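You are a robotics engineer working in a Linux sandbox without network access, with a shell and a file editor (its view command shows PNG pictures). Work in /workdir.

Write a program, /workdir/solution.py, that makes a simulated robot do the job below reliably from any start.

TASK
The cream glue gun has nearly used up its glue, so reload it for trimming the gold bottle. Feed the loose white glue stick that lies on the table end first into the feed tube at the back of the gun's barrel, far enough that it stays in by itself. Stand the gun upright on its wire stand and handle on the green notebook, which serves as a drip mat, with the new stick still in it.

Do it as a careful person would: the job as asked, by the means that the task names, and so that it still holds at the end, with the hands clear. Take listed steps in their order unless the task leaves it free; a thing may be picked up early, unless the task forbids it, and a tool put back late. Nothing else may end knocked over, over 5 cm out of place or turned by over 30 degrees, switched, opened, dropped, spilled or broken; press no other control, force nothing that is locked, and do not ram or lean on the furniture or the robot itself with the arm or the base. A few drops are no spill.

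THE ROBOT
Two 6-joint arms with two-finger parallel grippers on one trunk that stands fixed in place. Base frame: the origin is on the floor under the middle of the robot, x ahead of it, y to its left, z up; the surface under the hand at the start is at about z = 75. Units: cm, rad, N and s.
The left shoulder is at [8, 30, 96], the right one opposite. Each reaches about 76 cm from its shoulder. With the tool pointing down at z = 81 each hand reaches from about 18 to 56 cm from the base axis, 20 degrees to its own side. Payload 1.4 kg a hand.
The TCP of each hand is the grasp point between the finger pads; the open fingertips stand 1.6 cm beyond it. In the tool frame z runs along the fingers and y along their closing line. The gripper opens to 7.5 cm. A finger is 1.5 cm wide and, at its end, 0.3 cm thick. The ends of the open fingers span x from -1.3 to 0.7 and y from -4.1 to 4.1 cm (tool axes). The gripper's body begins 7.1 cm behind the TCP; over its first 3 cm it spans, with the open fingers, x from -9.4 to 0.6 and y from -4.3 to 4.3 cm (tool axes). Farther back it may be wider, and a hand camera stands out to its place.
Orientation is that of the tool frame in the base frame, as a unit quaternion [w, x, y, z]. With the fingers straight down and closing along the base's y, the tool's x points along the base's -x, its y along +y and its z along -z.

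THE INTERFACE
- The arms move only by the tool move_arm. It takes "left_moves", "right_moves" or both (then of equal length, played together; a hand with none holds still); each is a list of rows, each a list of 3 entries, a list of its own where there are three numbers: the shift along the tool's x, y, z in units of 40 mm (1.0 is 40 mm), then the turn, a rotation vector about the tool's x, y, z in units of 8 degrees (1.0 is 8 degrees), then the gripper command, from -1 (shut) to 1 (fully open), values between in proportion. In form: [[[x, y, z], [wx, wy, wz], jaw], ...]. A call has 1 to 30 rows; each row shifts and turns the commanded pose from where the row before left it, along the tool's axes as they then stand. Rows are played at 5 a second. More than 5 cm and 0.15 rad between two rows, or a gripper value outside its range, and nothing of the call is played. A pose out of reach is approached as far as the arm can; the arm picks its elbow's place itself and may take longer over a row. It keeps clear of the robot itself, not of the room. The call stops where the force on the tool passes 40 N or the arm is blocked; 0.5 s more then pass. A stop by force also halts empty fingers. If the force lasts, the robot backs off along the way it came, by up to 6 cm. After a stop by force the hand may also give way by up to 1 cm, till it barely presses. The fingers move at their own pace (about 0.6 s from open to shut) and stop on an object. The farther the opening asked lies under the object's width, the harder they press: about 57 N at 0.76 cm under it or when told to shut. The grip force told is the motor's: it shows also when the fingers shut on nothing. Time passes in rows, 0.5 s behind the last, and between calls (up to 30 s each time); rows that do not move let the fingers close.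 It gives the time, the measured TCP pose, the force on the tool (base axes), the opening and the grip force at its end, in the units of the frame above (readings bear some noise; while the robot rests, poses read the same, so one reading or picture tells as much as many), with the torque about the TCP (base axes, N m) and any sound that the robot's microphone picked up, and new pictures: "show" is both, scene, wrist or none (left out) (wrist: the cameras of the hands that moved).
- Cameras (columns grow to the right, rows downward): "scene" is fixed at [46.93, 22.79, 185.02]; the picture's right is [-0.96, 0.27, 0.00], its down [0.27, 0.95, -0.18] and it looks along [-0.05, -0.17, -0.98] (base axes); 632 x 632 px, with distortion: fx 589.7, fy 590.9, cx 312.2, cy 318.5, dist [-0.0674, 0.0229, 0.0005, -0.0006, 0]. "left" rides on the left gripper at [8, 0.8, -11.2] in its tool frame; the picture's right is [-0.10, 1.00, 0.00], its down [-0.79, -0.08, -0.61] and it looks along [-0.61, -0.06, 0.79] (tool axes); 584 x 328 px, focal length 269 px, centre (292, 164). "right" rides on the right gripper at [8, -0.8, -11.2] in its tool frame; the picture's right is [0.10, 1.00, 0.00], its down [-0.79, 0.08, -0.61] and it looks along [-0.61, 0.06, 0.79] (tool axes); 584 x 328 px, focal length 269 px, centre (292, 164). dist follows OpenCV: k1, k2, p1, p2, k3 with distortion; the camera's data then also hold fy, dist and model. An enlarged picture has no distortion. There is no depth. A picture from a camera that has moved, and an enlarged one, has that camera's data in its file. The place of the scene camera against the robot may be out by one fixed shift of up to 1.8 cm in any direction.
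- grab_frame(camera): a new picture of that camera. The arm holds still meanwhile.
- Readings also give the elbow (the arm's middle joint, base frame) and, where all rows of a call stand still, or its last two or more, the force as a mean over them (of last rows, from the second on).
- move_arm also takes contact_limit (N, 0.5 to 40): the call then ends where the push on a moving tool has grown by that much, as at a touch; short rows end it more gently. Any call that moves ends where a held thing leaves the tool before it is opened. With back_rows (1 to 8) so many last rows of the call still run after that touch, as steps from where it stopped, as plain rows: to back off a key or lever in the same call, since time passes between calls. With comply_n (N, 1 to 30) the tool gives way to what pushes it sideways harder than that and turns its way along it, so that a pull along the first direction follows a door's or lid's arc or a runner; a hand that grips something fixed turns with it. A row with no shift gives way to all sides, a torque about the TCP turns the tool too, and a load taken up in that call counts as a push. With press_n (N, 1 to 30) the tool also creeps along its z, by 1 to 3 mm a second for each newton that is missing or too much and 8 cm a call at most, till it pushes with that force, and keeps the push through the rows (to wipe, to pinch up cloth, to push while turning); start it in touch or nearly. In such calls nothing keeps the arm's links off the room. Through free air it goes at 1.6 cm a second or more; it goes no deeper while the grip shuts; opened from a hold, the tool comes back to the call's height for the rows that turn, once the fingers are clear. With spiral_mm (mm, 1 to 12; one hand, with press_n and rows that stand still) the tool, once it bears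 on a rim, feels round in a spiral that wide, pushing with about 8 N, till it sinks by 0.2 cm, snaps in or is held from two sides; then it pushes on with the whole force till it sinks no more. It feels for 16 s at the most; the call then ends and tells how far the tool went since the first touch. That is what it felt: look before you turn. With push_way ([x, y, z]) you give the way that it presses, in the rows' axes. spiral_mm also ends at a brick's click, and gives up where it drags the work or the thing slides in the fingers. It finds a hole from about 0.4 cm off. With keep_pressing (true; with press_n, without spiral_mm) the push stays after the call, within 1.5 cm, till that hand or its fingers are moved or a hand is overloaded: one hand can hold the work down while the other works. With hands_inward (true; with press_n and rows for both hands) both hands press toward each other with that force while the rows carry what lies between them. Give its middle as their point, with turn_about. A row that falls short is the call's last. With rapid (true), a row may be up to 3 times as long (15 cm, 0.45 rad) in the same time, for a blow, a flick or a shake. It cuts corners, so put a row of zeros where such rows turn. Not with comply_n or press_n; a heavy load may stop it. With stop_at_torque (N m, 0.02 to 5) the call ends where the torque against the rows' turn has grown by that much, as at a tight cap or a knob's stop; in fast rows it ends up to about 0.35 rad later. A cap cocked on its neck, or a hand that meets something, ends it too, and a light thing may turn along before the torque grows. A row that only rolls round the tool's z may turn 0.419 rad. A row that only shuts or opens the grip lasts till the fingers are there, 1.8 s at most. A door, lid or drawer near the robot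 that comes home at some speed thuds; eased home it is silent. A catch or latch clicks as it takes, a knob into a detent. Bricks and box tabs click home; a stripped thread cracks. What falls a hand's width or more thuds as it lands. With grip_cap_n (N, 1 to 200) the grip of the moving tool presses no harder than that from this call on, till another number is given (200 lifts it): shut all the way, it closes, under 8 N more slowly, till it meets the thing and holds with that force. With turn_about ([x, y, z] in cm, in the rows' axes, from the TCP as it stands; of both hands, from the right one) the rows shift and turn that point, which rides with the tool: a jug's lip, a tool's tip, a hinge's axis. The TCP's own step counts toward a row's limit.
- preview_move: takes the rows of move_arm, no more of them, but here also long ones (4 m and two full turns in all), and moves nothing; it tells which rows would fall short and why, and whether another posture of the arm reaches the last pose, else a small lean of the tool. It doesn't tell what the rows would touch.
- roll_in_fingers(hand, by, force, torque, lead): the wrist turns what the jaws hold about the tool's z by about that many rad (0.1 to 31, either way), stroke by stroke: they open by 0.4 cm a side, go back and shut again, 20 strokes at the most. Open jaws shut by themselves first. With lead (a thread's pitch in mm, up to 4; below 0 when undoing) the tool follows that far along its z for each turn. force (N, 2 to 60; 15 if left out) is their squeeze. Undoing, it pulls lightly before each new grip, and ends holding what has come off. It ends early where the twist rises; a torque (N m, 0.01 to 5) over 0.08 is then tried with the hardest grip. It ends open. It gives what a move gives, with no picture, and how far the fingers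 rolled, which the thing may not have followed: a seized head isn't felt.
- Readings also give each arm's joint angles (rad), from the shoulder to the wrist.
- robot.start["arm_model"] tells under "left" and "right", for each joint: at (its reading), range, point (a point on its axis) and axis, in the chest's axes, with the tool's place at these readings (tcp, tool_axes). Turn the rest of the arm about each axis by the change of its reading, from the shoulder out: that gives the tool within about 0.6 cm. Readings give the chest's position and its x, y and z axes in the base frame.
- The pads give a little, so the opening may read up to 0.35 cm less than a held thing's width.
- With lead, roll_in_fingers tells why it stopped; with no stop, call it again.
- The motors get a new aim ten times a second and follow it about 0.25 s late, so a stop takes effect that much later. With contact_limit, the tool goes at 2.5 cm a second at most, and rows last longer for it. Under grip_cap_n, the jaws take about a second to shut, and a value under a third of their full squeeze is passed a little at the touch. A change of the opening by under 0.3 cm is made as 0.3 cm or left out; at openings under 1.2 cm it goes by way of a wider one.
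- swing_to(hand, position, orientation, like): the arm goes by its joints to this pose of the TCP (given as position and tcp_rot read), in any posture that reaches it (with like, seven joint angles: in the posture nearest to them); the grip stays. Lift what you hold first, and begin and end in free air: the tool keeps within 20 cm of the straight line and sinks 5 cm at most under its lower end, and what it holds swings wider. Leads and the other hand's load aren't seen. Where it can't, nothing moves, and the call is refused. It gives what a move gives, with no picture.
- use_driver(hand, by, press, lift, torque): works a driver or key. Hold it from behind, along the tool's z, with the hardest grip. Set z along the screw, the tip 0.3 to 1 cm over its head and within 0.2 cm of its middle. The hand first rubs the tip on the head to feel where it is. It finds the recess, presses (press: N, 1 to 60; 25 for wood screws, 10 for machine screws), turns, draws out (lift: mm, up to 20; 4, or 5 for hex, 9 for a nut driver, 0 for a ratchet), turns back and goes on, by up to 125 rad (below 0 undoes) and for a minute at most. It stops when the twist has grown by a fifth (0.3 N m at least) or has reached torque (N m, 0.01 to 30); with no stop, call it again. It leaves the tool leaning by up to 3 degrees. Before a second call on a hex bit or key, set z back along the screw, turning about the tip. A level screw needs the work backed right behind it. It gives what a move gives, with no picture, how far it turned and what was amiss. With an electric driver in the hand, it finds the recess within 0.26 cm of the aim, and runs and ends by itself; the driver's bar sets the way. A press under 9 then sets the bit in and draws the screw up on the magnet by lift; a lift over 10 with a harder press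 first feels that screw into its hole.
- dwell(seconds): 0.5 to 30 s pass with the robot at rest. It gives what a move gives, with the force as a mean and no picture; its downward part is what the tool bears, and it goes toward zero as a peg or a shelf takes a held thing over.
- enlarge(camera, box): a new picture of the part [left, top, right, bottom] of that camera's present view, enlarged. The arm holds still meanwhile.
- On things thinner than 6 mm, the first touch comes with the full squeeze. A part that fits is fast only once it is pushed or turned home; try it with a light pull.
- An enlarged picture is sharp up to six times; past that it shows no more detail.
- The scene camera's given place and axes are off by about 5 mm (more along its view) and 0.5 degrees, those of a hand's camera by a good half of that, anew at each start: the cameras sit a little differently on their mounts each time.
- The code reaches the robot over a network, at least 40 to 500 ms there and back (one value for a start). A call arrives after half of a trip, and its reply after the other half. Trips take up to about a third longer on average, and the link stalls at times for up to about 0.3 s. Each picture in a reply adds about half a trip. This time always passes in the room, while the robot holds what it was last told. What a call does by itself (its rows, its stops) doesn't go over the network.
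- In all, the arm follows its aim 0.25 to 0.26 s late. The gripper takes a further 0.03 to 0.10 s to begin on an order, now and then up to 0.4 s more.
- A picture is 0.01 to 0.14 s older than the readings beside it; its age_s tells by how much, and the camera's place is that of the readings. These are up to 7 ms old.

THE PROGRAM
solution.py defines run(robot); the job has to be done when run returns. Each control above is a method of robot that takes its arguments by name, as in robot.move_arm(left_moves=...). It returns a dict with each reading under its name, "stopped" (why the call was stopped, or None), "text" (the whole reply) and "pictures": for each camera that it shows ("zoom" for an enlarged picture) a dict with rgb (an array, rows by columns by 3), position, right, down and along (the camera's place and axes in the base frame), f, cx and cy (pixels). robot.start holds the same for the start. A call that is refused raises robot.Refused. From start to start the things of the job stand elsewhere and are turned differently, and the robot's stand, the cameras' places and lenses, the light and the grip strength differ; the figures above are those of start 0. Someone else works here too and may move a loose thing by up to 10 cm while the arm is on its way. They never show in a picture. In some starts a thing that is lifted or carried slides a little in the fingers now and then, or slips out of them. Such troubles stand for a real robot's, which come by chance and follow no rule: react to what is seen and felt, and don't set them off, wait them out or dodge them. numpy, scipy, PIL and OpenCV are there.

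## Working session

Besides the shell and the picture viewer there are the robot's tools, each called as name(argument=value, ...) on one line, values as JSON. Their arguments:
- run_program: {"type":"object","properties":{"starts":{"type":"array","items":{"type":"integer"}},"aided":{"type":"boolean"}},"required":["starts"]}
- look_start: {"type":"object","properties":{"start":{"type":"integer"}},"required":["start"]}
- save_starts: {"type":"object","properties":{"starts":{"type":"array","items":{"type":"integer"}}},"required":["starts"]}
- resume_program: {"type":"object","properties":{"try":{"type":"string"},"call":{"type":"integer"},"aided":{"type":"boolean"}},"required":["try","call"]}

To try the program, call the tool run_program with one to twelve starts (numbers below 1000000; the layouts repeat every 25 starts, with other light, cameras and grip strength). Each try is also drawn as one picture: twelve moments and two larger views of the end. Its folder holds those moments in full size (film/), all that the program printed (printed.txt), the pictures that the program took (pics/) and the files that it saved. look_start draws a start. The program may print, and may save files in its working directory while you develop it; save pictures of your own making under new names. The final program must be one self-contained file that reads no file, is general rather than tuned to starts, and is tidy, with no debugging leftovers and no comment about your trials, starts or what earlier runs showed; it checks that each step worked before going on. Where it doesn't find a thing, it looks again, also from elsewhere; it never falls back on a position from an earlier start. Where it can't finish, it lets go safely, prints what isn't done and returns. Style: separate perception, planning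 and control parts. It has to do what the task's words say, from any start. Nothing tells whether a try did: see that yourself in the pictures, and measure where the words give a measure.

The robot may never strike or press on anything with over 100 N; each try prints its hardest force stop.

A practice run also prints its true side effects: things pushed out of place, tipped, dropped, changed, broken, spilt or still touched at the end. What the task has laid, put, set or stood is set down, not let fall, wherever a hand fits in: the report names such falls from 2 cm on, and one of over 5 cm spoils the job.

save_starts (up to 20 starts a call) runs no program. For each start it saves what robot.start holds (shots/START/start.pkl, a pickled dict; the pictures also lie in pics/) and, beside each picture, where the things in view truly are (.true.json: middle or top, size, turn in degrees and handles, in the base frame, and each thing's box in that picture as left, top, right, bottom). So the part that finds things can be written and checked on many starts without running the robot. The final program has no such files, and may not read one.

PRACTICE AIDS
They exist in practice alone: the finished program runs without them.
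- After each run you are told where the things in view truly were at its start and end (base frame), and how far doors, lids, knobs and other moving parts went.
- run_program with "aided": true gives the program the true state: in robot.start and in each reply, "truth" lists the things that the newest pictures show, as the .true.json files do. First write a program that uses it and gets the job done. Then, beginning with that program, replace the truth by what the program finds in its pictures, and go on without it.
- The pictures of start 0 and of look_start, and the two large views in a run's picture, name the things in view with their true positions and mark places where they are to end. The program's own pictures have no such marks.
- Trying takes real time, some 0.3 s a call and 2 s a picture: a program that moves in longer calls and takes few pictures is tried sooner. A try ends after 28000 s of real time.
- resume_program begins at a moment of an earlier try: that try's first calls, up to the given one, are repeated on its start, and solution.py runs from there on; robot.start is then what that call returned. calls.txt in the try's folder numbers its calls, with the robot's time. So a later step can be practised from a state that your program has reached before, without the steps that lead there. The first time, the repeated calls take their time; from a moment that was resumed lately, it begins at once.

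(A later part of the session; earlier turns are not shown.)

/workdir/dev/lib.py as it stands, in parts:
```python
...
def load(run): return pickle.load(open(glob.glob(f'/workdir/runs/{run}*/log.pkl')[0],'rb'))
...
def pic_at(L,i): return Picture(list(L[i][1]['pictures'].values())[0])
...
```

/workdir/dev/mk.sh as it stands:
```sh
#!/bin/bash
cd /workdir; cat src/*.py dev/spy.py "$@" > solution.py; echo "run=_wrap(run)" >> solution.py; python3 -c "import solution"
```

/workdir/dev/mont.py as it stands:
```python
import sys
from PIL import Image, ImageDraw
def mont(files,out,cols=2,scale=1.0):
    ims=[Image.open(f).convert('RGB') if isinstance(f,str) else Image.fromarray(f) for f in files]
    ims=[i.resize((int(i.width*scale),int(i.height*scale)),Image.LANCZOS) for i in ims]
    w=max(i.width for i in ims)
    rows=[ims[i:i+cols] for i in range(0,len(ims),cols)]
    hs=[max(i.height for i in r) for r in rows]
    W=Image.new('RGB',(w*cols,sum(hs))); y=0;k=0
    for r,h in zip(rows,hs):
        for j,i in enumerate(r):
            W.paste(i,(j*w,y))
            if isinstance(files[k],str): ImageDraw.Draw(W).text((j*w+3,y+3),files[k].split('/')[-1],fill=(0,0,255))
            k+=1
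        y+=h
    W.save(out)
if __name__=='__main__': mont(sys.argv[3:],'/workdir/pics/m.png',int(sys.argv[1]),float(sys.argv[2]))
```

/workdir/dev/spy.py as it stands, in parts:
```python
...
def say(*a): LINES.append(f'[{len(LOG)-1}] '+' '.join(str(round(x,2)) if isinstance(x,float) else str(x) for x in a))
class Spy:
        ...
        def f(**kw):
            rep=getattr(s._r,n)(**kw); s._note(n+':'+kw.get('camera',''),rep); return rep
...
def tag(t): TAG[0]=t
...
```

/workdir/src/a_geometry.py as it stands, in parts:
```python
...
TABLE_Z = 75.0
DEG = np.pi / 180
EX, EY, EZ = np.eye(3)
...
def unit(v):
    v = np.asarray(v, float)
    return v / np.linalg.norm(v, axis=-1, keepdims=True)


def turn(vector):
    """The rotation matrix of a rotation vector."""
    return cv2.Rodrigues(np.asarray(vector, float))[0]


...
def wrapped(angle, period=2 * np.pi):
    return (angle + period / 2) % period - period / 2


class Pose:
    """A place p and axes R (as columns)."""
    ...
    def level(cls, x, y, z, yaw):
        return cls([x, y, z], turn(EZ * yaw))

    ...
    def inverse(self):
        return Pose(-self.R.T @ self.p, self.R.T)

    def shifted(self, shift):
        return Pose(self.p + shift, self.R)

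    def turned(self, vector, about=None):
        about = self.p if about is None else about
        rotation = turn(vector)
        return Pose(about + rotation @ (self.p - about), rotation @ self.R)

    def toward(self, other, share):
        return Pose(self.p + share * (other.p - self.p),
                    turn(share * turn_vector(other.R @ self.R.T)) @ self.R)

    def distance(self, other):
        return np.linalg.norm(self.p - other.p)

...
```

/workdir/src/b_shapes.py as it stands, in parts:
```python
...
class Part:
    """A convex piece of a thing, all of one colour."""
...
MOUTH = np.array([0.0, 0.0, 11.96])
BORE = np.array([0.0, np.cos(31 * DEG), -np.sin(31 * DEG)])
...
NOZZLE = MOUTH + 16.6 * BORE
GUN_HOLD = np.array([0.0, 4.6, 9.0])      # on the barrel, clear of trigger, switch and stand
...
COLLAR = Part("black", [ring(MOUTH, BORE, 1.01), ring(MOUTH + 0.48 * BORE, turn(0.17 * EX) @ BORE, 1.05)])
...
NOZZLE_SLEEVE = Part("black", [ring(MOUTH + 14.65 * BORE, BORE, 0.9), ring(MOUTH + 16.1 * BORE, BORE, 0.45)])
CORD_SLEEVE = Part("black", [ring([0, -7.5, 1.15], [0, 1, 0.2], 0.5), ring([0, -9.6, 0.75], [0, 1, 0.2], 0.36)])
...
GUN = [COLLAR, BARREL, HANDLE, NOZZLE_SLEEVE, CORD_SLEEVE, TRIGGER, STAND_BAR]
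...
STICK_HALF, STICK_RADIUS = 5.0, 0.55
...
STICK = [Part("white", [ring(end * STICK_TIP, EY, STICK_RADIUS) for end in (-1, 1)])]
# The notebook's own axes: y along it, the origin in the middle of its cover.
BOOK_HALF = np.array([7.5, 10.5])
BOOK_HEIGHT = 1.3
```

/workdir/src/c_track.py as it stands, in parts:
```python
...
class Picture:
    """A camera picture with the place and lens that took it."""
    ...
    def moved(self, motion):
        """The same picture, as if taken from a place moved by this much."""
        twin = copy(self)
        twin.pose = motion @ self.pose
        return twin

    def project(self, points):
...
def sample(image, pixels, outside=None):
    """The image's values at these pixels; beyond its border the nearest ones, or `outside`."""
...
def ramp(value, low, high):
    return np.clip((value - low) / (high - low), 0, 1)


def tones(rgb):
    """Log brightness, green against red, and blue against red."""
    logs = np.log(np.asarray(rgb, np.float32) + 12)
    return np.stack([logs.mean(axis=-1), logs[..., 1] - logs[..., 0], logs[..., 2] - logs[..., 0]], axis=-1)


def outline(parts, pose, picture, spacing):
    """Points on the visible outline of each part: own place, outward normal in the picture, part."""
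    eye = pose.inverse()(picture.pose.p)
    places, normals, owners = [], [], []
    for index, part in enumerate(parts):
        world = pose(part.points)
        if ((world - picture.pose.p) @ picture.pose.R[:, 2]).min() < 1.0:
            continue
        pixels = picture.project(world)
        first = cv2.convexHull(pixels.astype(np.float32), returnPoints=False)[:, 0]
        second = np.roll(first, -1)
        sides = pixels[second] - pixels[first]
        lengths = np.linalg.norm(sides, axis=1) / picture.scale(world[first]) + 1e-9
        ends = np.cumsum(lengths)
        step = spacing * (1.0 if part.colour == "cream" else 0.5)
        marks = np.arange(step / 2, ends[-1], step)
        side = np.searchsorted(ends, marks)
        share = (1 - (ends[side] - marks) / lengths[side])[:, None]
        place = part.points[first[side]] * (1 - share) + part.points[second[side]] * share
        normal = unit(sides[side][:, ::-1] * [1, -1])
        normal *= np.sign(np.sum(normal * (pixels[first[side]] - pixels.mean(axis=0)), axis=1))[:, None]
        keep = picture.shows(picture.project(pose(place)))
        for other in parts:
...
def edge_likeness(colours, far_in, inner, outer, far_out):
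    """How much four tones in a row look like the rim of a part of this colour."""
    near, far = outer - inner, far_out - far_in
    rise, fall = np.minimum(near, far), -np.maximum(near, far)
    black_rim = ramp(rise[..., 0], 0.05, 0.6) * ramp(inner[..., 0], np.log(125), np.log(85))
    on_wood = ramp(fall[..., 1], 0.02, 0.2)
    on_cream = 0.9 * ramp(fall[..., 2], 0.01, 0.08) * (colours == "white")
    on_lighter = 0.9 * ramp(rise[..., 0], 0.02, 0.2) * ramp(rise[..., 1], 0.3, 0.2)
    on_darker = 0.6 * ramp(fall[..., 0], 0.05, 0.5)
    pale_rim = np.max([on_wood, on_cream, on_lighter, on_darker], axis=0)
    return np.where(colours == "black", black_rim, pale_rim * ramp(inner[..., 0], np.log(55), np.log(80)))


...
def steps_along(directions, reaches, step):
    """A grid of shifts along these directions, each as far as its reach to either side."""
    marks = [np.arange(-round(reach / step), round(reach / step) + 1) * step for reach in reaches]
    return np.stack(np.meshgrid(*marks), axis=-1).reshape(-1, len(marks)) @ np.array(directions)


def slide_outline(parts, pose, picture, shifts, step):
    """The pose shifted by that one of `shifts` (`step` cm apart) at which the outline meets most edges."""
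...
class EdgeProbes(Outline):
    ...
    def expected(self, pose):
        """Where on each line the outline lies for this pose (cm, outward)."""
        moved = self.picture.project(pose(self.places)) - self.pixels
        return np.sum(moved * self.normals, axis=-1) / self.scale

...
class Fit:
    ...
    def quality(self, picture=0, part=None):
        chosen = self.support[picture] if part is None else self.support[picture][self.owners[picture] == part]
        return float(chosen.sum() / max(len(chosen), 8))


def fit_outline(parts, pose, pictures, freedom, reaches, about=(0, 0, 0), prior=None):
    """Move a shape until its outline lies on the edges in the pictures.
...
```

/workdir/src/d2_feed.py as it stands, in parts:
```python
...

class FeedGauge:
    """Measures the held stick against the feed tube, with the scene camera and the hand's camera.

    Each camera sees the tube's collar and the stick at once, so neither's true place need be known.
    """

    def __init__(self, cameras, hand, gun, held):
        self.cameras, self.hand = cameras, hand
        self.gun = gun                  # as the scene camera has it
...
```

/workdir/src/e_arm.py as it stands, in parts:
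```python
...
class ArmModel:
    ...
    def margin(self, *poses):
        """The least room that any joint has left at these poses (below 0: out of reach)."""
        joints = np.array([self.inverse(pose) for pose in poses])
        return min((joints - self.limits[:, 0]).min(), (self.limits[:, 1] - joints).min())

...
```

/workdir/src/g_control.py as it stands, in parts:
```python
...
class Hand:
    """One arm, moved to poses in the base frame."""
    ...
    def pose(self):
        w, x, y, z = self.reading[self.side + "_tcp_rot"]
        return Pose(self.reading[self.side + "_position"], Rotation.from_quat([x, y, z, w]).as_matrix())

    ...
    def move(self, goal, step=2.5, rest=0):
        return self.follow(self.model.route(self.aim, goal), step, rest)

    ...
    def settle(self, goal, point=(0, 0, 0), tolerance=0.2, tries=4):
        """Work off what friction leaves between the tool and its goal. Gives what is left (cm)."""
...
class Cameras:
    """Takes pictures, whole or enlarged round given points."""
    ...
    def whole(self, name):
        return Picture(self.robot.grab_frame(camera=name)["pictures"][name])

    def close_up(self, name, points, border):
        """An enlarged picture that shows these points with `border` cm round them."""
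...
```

View /workdir/pics/m.png

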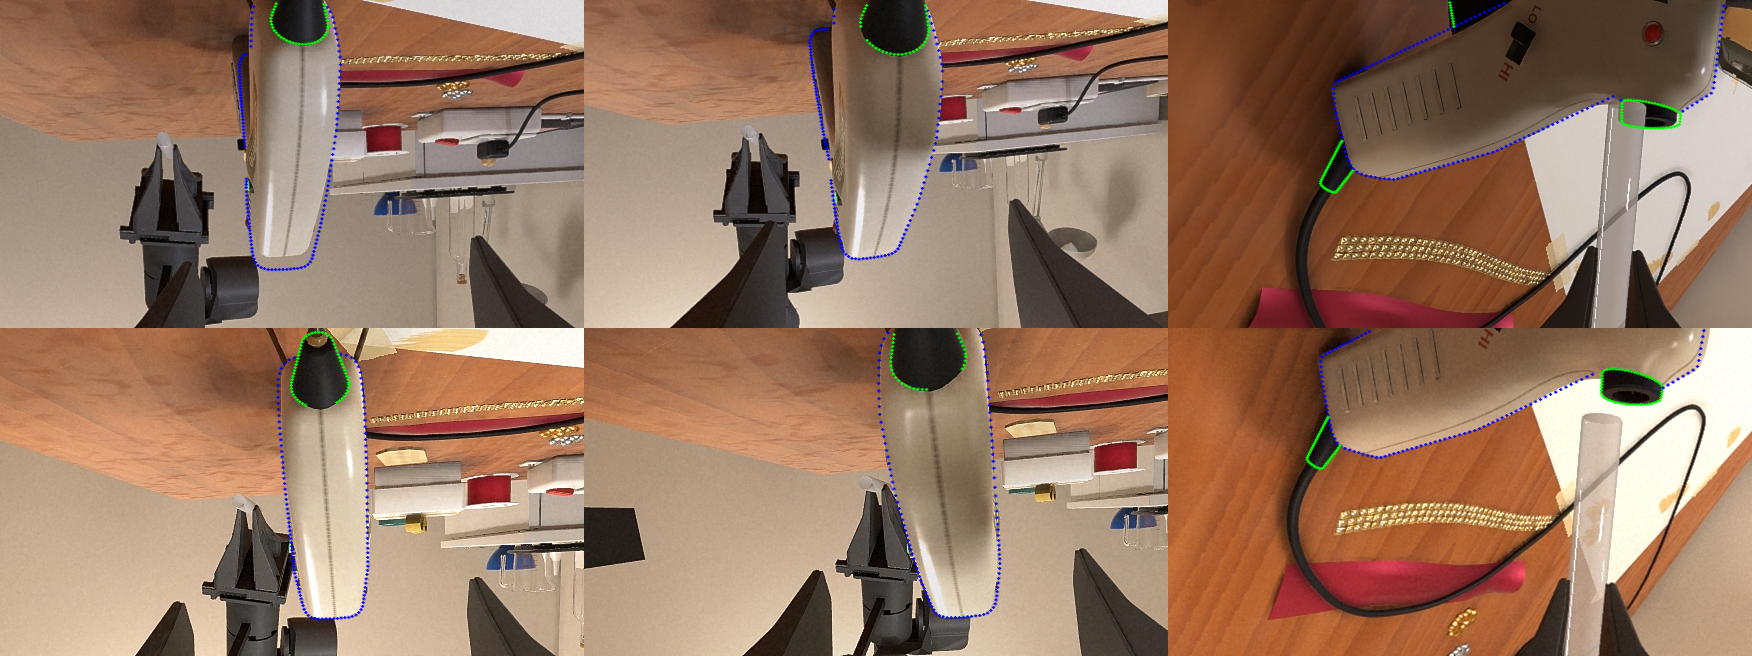

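```bash
cd /workdir; cat > dev/e9.py <<'EOF'
def run(robot):
    say([k for k in robot.start if 'arm' in k or 'chest' in k])
    L,R=Hand(robot,'left'),Hand(robot,'right'); C=Cameras(robot,[L,R])
    def st(t):
        tag(t); C.whole('scene'); g=TRUTH['glue gun']
        say(t,L.pose.p,g['centre'],g['yaw']+90,g['tilt'],L.gap,[TRUTH[n]['centre'][:2] for n in('red satin ribbon','gold rhinestone strip','silver rhinestone strip')])
    P=L.pose; st('w0'); g=TRUTH['glue gun']; G=Pose.level(*g['centre'][:2],75,(g['yaw']+90)*DEG)@Pose([0,-2.33,0]); H=P.inverse()@G
    B=np.array(TRUTH['notebook']['centre']); back=unit((L.model.points[0]-P.p)*[1,1,0])
    for h in(10,20,32):
        Q=P.shifted(EZ*h)
        while L.model.margin(Q)<.1 and Q.distance(P)<50: Q=Q.shifted(back*.5)
        L.move(Q,2); st(f'w{h}')
    E=Pose.level(B[0],B[1],76.3,90*DEG)@Pose([0,-3.5,0])@H.inverse()
    say(L.model.margin(E.shifted(EZ*30)),L.model.margin(E))
    L.move(Q.toward(E.shifted(EZ*30),.5),2); st('wmid')
    L.move(E.shifted(EZ*30),2); st('wover')
    for h in(15,7):
        L.move(E.shifted(EZ*h),2); L.settle(E.shifted(EZ*h)); st(f'wd{h}')
    tag('s_air'); C.close_up('scene',(L.pose@H)([[0,-9.5,1],NOZZLE,MOUTH]),5); tag('l_air'); C.whole('left')
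EOF
dev/mk.sh dev/e9.py
```

```text
(no output)
```

resume_program(try="009_start8", call=78, aided=true)

```text
start 8: the program ran to its end; ended at 127 s after 28 calls; force stops 0; side effects: glue gun is still touched; picture: runs/010_start8/film.png
truly, at the start (base frame, cm): glue stick middle [50.0, -27.0, 75.5], turned 0.0 degrees; glue gun feed tube top [57.0, -6.2, 84.9], turned 0.0 degrees; glue gun middle [57.0, -7.3, 81.4], turned -90.0 degrees; notebook middle [56.6, 24.5, 75.6], turned -7.0 degrees; glue gun trigger middle [57.0, -8.4, 79.4], slid to -0.0 (shut 0.0, open 1.4); wooden gift tag middle [64.5, -39.0, 75.1], turned -78.0 degrees; red satin ribbon middle [70.0, -26.6, 75.2], its own corners [[58.4, -25.2, 75.0], [58.7, -28.9, 75.0], [81.4, -27.5, 75.7], [81.4, -24.2, 75.1]], 100% lying open; gold rhinestone strip middle [71.4, -20.9, 75.1], its own corners [[60.1, -21.8, 75.1], [60.3, -23.2, 75.1], [82.9, -20.7, 75.1], [82.7, -19.2, 75.1]], 100% lying open; box lid middle [67.5, -51.0, 80.2], turned -84.0 degrees; wire stand middle [57.0, -0.8, 76.0], turned to -0.0 degrees (shut 0.0, open 62.0); gift box middle [67.5, -51.0, 77.6], turned -84.0 degrees; silver rhinestone strip middle [70.2, 8.0, 75.1], its own corners [[59.6, 11.7, 75.1], [59.2, 10.2, 75.1], [81.1, 5.1, 75.1], [81.5, 6.6, 75.1]], 100% lying open; gold rosette middle [77.5, -31.0, 75.4], turned -80.0 degrees; silver rosette middle [80.0, -35.5, 75.4], turned -60.0 degrees; glue stick cup middle [66.5, -63.5, 78.0], turned -90.0 degrees
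truly, at the end (base frame, cm): glue stick middle [60.7, 24.6, 94.2], turned 111.0 degrees; glue gun feed tube top [55.8, 24.6, 92.3], turned 92.0 degrees; glue gun middle [56.2, 24.8, 88.7], turned 2.0 degrees; notebook middle [56.6, 24.5, 75.6], turned -7.0 degrees; heat switch middle [58.5, 23.2, 88.8], slid to 0.0 (shut 0.0, open 0.6); silver rhinestone strip middle [70.2, 8.0, 75.1], its own corners [[59.6, 11.6, 75.1], [59.2, 10.2, 75.1], [81.1, 5.1, 75.1], [81.5, 6.6, 75.1]], 100% lying open; red satin ribbon middle [68.6, -25.4, 75.4], its own corners [[56.8, -24.0, 75.0], [57.1, -27.5, 75.1], [80.1, -26.4, 75.4], [80.1, -23.1, 75.1]], 100% lying open; wooden gift tag middle [64.5, -39.0, 75.1], turned -78.0 degrees; gold rhinestone strip middle [70.5, -20.7, 75.1], its own corners [[59.3, -22.1, 75.1], [59.6, -23.5, 75.1], [81.9, -20.0, 75.1], [81.6, -18.5, 75.1]], 100% lying open; gold bottle middle [84.8, 17.8, 78.2], turned -90.0 degrees; gold rosette middle [77.5, -31.0, 75.4], turned -80.0 degrees; box lid middle [67.5, -51.0, 80.2], turned -84.0 degrees; paint dish middle [77.0, 52.0, 76.7], turned -90.0 degrees; gift box middle [67.5, -51.0, 77.6], turned -84.0 degrees; silver rosette middle [80.0, -35.5, 75.4], turned -60.0 degrees
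truly, parts that move: glue gun trigger slides from 0 (shut) to 14 (open) mm: -0 at the start, -0 to -0 on the way, -0 at the end; wire stand turns from 0 (shut) to 62 (open) degrees: -0 at the start, -0 to 0.6 on the way, 0 at the end; heat switch slides from 0 (shut) to 6 (open) mm: 0 at the start, 0 to 0 on the way, 0 at the end
```

```bash
cd /workdir; cat runs/010*/log.txt | cut -c1-170
```

```text
[0] ['chest position', 'chest axes', 'arm_model']
[4] w0 [57.2  -4.58 84.53] [57.1, -7.5, 81.4] 0.0 0 3.55 [[70.1, -26.6], [71.4, -20.9], [70.2, 8.0]]
[6] w10 [56.14 -3.82 91.53] [55.7, -6.8, 88.2] 0.0 5 3.55 [[68.6, -25.4], [70.5, -20.7], [70.2, 8.0]]
[8] w20 [ 53.18  -1.48 101.51] [52.8, -4.4, 98.2] 1.0 5 3.55 [[68.6, -25.4], [70.5, -20.7], [70.2, 8.0]]
[10] w32 [ 45.02   4.58 114.57] [44.8, 2.0, 111.2] 2.0 8 3.51 [[68.6, -25.4], [70.5, -20.7], [70.2, 8.0]]
[10] 0.91 0.79
[12] wmid [ 49.31  14.55 113.93] [50.6, 12.8, 110.6] 46.0 10 3.51 [[68.6, -25.4], [70.5, -20.7], [70.2, 8.0]]
[14] wover [ 54.04  24.66 113.36] [55.9, 24.7, 110.2] 91.0 11 3.51 [[68.6, -25.4], [70.5, -20.7], [70.2, 8.0]]
[20] wd15 [ 54.42  24.72 100.33] [56.5, 24.7, 97.1] 92.0 8 3.51 [[68.6, -25.4], [70.5, -20.7], [70.2, 8.0]]
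[26] wd7 [54.34 24.6  92.12] [56.2, 24.8, 88.7] 92.0 11 3.51 [[68.6, -25.4], [70.5, -20.7], [70.2, 8.0]]
```

```bash
cd /workdir/dev; cat > t19.py <<'EOF'
from lib import *
L=load(sys.argv[1]); N=[n for n,_ in L]
mont([pic_at(L,N.index(t)).rgb for t in sys.argv[2:]],'/workdir/pics/m.png',3,.8)
EOF
python3 t19.py 010 w10 w20 wmid wover wd7 s_air
```

```text
(no output)
```

View /workdir/pics/m.png

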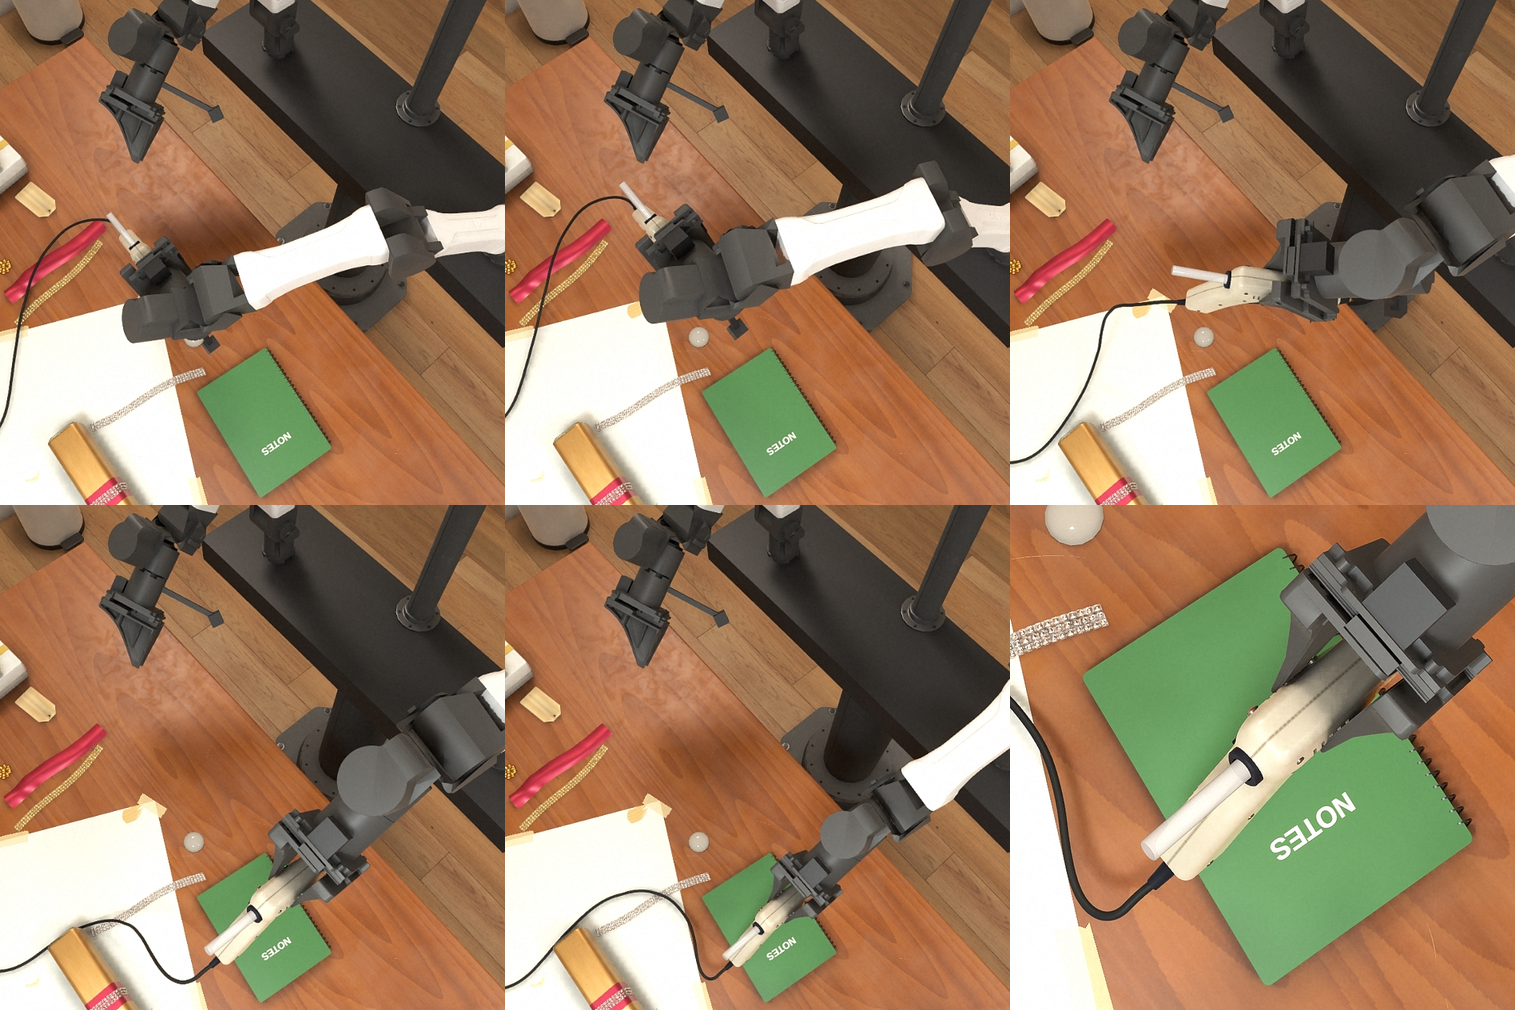

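```bash
cd /workdir
cat > src/d1_find.py <<'EOF'
# ======================================================================================
# Perception: finding the things of the job
# ======================================================================================

WORK_AREA = np.array([[24.0, -60.0], [88.0, 62.0]])


class Colours:
    """How much each pixel looks like wood, something pale, something dark, or the green cover."""

    def __init__(self, picture):
        tone = tones(cv2.GaussianBlur(picture.rgb.astype(np.float32), (0, 0), 0.7))
        brown = (tone[..., 1] < -0.2) & (tone[..., 2] < tone[..., 1] - 0.12)
        off = tone - np.median(tone[brown] if brown.mean() > 0.02 else tone.reshape(-1, 3), axis=0)
        self.green = ramp(np.minimum(tone[..., 1], tone[..., 1] - tone[..., 2]), 0.08, 0.2)
        self.wood = ramp(off[..., 1], 0.25, 0.15) * brown
        self.dark = ramp(off[..., 0], -0.1, -0.45)
        self.pale = (ramp(off[..., 1], 0.1, 0.25) * ramp(off[..., 2], 0.25, 0.45) * ramp(off[..., 0], -0.1, 0.15)
                     * (1 - self.green))


def sweep(picture, marks, turns, cell, count):
    """The `count` best places and turns on the table for a pattern of marks.

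    A mark is a colour map, points of the thing, and a weight for that colour being found there.
    """
    pad = int(np.ceil(max(np.abs(points).max() for _, points, _ in marks) * 1.5 / cell))
    xs, ys = (np.arange(low - pad * cell, high + pad * cell, cell) for low, high in WORK_AREA.T)
    ground = np.stack([*np.meshgrid(xs, ys, indexing="ij"), np.full((len(xs), len(ys)), TABLE_Z)], axis=-1)
    rows, columns = len(xs) - 2 * pad, len(ys) - 2 * pad
    scores = np.zeros((len(turns), rows, columns), np.float32)
    for image, points, weight in marks:
        levels = np.floor(points[:, 2])
        for level in np.unique(levels):
            layer = points[levels == level]
            plan = sample(image.astype(np.float32), picture.project(ground + EZ * layer[:, 2].mean()), outside=0)
            plan *= weight / len(points)
            for score, angle in zip(scores, turns):
                for i, j in np.round(layer @ turn(EZ * angle).T[:, :2] / cell).astype(int) + pad:
                    score += plan[i:i + rows, j:j + columns]
    best = scores.max(axis=0)
    found = []
    for _ in range(count):
        i, j = np.unravel_index(best.argmax(), best.shape)
        found.append(Pose.level(xs[i + pad], ys[j + pad], TABLE_Z, turns[scores[:, i, j].argmax()]))
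        best[max(i - pad // 2, 0):i + pad // 2, max(j - pad // 2, 0):j + pad // 2] = -np.inf
    return found


def beside(points, *shifts):
    return np.vstack([points + EX * shift for shift in shifts])


def gun_guesses(picture):
    colours = Colours(picture)
    spine = np.vstack([MOUTH + np.outer(np.arange(2, 14, 1.5), BORE), np.linspace([0, -6, 2], [0, -2.5, 5.3], 4)])
    black_bits = np.array([part.points.mean(axis=0) for part in (COLLAR, NOZZLE_SLEEVE, CORD_SLEEVE)])
    marks = [(colours.pale, beside(spine, -0.8, 0.8), 1.3), (colours.pale, beside(spine, -3.3, 3.3), -1.0),
             (ndimage.maximum_filter(colours.dark, 5), black_bits, 0.6)]
    return sweep(picture, marks, np.arange(0, 360, 5) * DEG, 0.4, 3)


def stick_guesses(picture):
    colours = Colours(picture)
    spine = np.outer(np.linspace(-4.4, 4.4, 9), EY) + EZ * STICK_RADIUS
    past_ends = np.outer([-6.6, -5.9, 5.9, 6.6], EY) + EZ * STICK_RADIUS
    marks = [(colours.pale, spine, 1.2), (colours.pale, beside(spine, -1.2, 1.2), -1.0), (colours.pale, past_ends, -0.6)]
    return [pose.shifted(EZ * STICK_RADIUS) for pose in sweep(picture, marks, np.arange(0, 180, 5) * DEG, 0.3, 4)]


def book_guesses(picture):
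    colours = Colours(picture)
    grid = steps_along([EX, EY], [1, 1], 1 / 4)
    rim = grid[np.abs(grid).max(axis=1) > 0.99]
    cover, border = (grid * [*(BOOK_HALF - 0.6), 0], rim * [*(BOOK_HALF + 0.8), 0])
    marks = [(colours.green - 2 * colours.wood, cover + EZ * BOOK_HEIGHT, 1.0),
             (colours.green - 0.1 * colours.wood, border + EZ * BOOK_HEIGHT, -1.5)]
    return [pose.shifted(EZ * BOOK_HEIGHT) for pose in sweep(picture, marks, np.arange(0, 180, 4) * DEG, 0.5, 1)]


def gun_from_above(picture, expected, reach=1.5, swing=0.0, lean=0.0, parts=GUN):
    """The gun in a picture from above: up to `reach` cm aside, `swing` rad turned, `lean` rad tilted."""
    fits = []
    for twist in steps_along([expected.R[:, 0], expected.R[:, 1], EZ], [lean, lean, swing], 8 * DEG):
        pose = expected.turned(twist, expected(GUN_HOLD))
        pose = slide_outline(parts, pose, picture, steps_along([EX, EY], [reach, reach], 0.35), 0.35)
        fits.append(fit_outline(parts, pose, [picture], [2, 2, 0, lean, lean, 0.2], (1, 0.7, 0.5, 0.25), GUN_HOLD))
    return max(fits, key=Fit.quality)


def gun_from_hand(picture, expected, reach, prior=None):
    """The gun in the picture of a hand's camera, whose axes may be some degrees off."""
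    fits = []
    for shift in steps_along([picture.pose.R[:, 2]], [0.6 * reach], 1.5):
        across = steps_along(picture.pose.R.T[:2], [reach, reach], 0.25)
        pose = slide_outline(GUN, expected.shifted(shift), picture, across, 0.25)
        fits.append(fit_outline(GUN, pose, [picture], [2] * 3 + [0.06] * 3, (1, 0.7, 0.5, 0.25), GUN_HOLD,
                                prior or expected))
    return max(fits, key=Fit.quality)


def lying_stick(picture, expected, reach=0.8, play=0.0):
    """The stick on the table, up to `reach` cm aside; `play` is how far the camera's height may be off."""
    shifts = steps_along([EX, EY], [reach, reach], 0.15)
    pose = slide_outline(STICK, expected, picture, shifts, 0.2)
    return fit_outline(STICK, pose, [picture], [1, 1, play, 0.04 * play, 0, 0.2], (0.9, 0.9, 0.6, 0.4, 0.25))


def lying_book(picture, expected):
    return fit_outline(BOOK, expected, [picture], [0.5, 0.5, 0, 0, 0, 0.05], (1.2, 0.8, 0.5))


EOF
python3 - <<'EOF'
s=open('src/d2_feed.py').read(); open('src/d2_feed.py','w').write(s[s.index('class FeedGauge'):])
s=open('src/b_shapes.py').read()
s=s.replace("BOOK_HALF = np.array([7.5, 10.5])\nBOOK_HEIGHT = 1.3\n",'''BOOK_HALF = np.array([7.3, 10.5])
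BOOK_HEIGHT = 1.3
BOOK = [Part("green", [(x * BOOK_HALF[0], y * BOOK_HALF[1], z) for x in (-1, 1) for y in (-1, 1) for z in (-0.1, 0)])]
''')
open('src/b_shapes.py','w').write(s)
s=open('src/c_track.py').read()
s=s.replace('''    pale_rim = np.max([on_wood, on_cream, on_lighter, on_darker], axis=0)
    return np.where(colours == "black", black_rim, pale_rim * ramp(inner[..., 0], np.log(55), np.log(80)))
''','''    pale_rim = np.max([on_wood, on_green, on_cream, on_lighter, on_darker], axis=0)
    pale_rim = pale_rim * ramp(inner[..., 0], np.log(55), np.log(80)) * (1 - greenness(far_in))
    green_rim = greenness(inner) * (1 - greenness(outer))
    return np.select([colours == "black", colours == "green"], [black_rim, green_rim], pale_rim)
''').replace('''    on_cream = 0.9''','''    on_green = greenness(outer) * (1 - greenness(inner))
    on_cream = 0.9''').replace('''def outline(parts''','''def greenness(tone):
    return ramp(np.minimum(tone[..., 1], tone[..., 1] - tone[..., 2]), 0.1, 0.22)


def outline(parts''').replace('(1.0 if part.colour == "cream" else 0.5)','(0.5 if part.colour in ("black", "white") else 1.0)')
open('src/c_track.py','w').write(s)
s=open('src/d1_find.py').read()
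s=s.replace("ramp(np.minimum(tone[..., 1], tone[..., 1] - tone[..., 2]), 0.08, 0.2)","greenness(tone)")
open('src/d1_find.py','w').write(s)
EOF
cd dev; cat > t20.py <<'EOF'
from lib import *
for d in sorted(glob.glob('../shots/*'),key=lambda d:int(d.split('/')[-1])):
    st=pickle.load(open(d+'/start.pkl','rb')); T=json.load(open(d+'/pics/000_scene.true.json')); T={t['name']:t for t in (T if isinstance(T,list) else T['things'])}
    p=Picture(st['pictures']['scene']); t0=time.time(); out=[]
    for name,guess,fit,off,per in(('glue gun',gun_guesses,gun_from_above,[0,2.33,0],360),('glue stick',stick_guesses,lying_stick,[0,0,0],180),('notebook',book_guesses,lying_book,[0,0,0],180)):
        fs=[fit(p,g) for g in guess(p)]; f=fs[0]
        if name not in T: out.append('hidden'+str(np.array([x.quality() for x in fs]))); continue
        out.append('%s %.0f %s'%((f.pose(off)-T[name]['centre'])[:2].round(1),wrapped(f.pose.yaw/DEG-T[name]['yaw']-(90 if per==360 else 0),per),np.array([x.quality() for x in fs])))
    print(d.split('/')[-1],' | '.join(out),'%.1f'%(time.time()-t0))
EOF
python3 t20.py
```

```text
0 [  6.9 -44.8] 8 [0.2  0.61 0.13] | [ 0.3 -1.5] 0 [0.86 0.32 0.38 0.86] | [-0.3 -0.7] 1 [0.41] 1.0
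1 [ 0.8 -1.9] 1 [0.46 0.15 0.13] | [ 0.9 -2.5] 0 [0.91 0.34 0.51 0.35] | [-0.1 -1.4] 1 [0.32] 0.9
2 [0.  0.1] 1 [0.51 0.12 0.11] | [ 0.2 -0.1] 1 [0.87 0.37 0.34 0.28] | [-0.5  0.4] 1 [0.37] 0.9
3 [-0.4 -0.6] -0 [0.5  0.14 0.17] | [-0.5 -0.8] -0 [0.72 0.43 0.54 0.43] | [-0.5 -1.1] -1 [0.61] 0.9
4 [-0.4  0.5] 0 [0.69 0.07 0.08] | [-0.4  0.4] 0 [0.86 0.75 0.43 0.37] | [-0.4  0.7] 0 [0.67] 1.0
5 [-0.9 -0.1] -0 [0.64 0.1  0.09] | [-1.  -0.3] -0 [0.69 0.38 0.06 0.24] | [-0.8  0.1] 0 [0.66] 1.0
6 [ 17.6 -37.8] -86 [0.1  0.52 0.08] | [-1.4  0.6] -0 [0.78 0.47 0.38 0.49] | [-1.3  1.3] 1 [0.42] 1.0
7 [0.4 0.9] -0 [0.69 0.29 0.22] | [0.2 0.8] -0 [0.91 0.46 0.47 0.7 ] | [0.9 0.9] -0 [0.6] 0.9
8 [-0.7 -1. ] 0 [0.6  0.16 0.12] | [-0.8 -1.3] 0 [0.87 0.33 0.31 0.31] | [-0.9 -0.1] -0 [0.54] 0.9
9 [ 1.1 -0.8] -0 [0.55 0.2  0.13] | [ 0.9 -0.9] -0 [0.87 0.26 0.23 0.31] | [ 1.2 -0.5] 1 [0.38] 1.0
10 [-0.5 -0.2] 0 [0.69 0.17 0.13] | [-0.4 -0.4] 0 [0.85 0.26 0.47 0.29] | [-0.2  0.1] -0 [0.68] 1.0
11 [  6.6 -46.3] 8 [0.28 0.57 0.15] | [-0.7  0.1] 0 [0.87 0.47 0.23 0.4 ] | [-0.5  1.2] 2 [0.37] 1.0
12 [-1.2 -0.5] -0 [0.64 0.06 0.12] | [-1.5 -0.8] -0 [0.88 0.42 0.84 0.44] | [-1. -0.] -1 [0.51] 1.0
```

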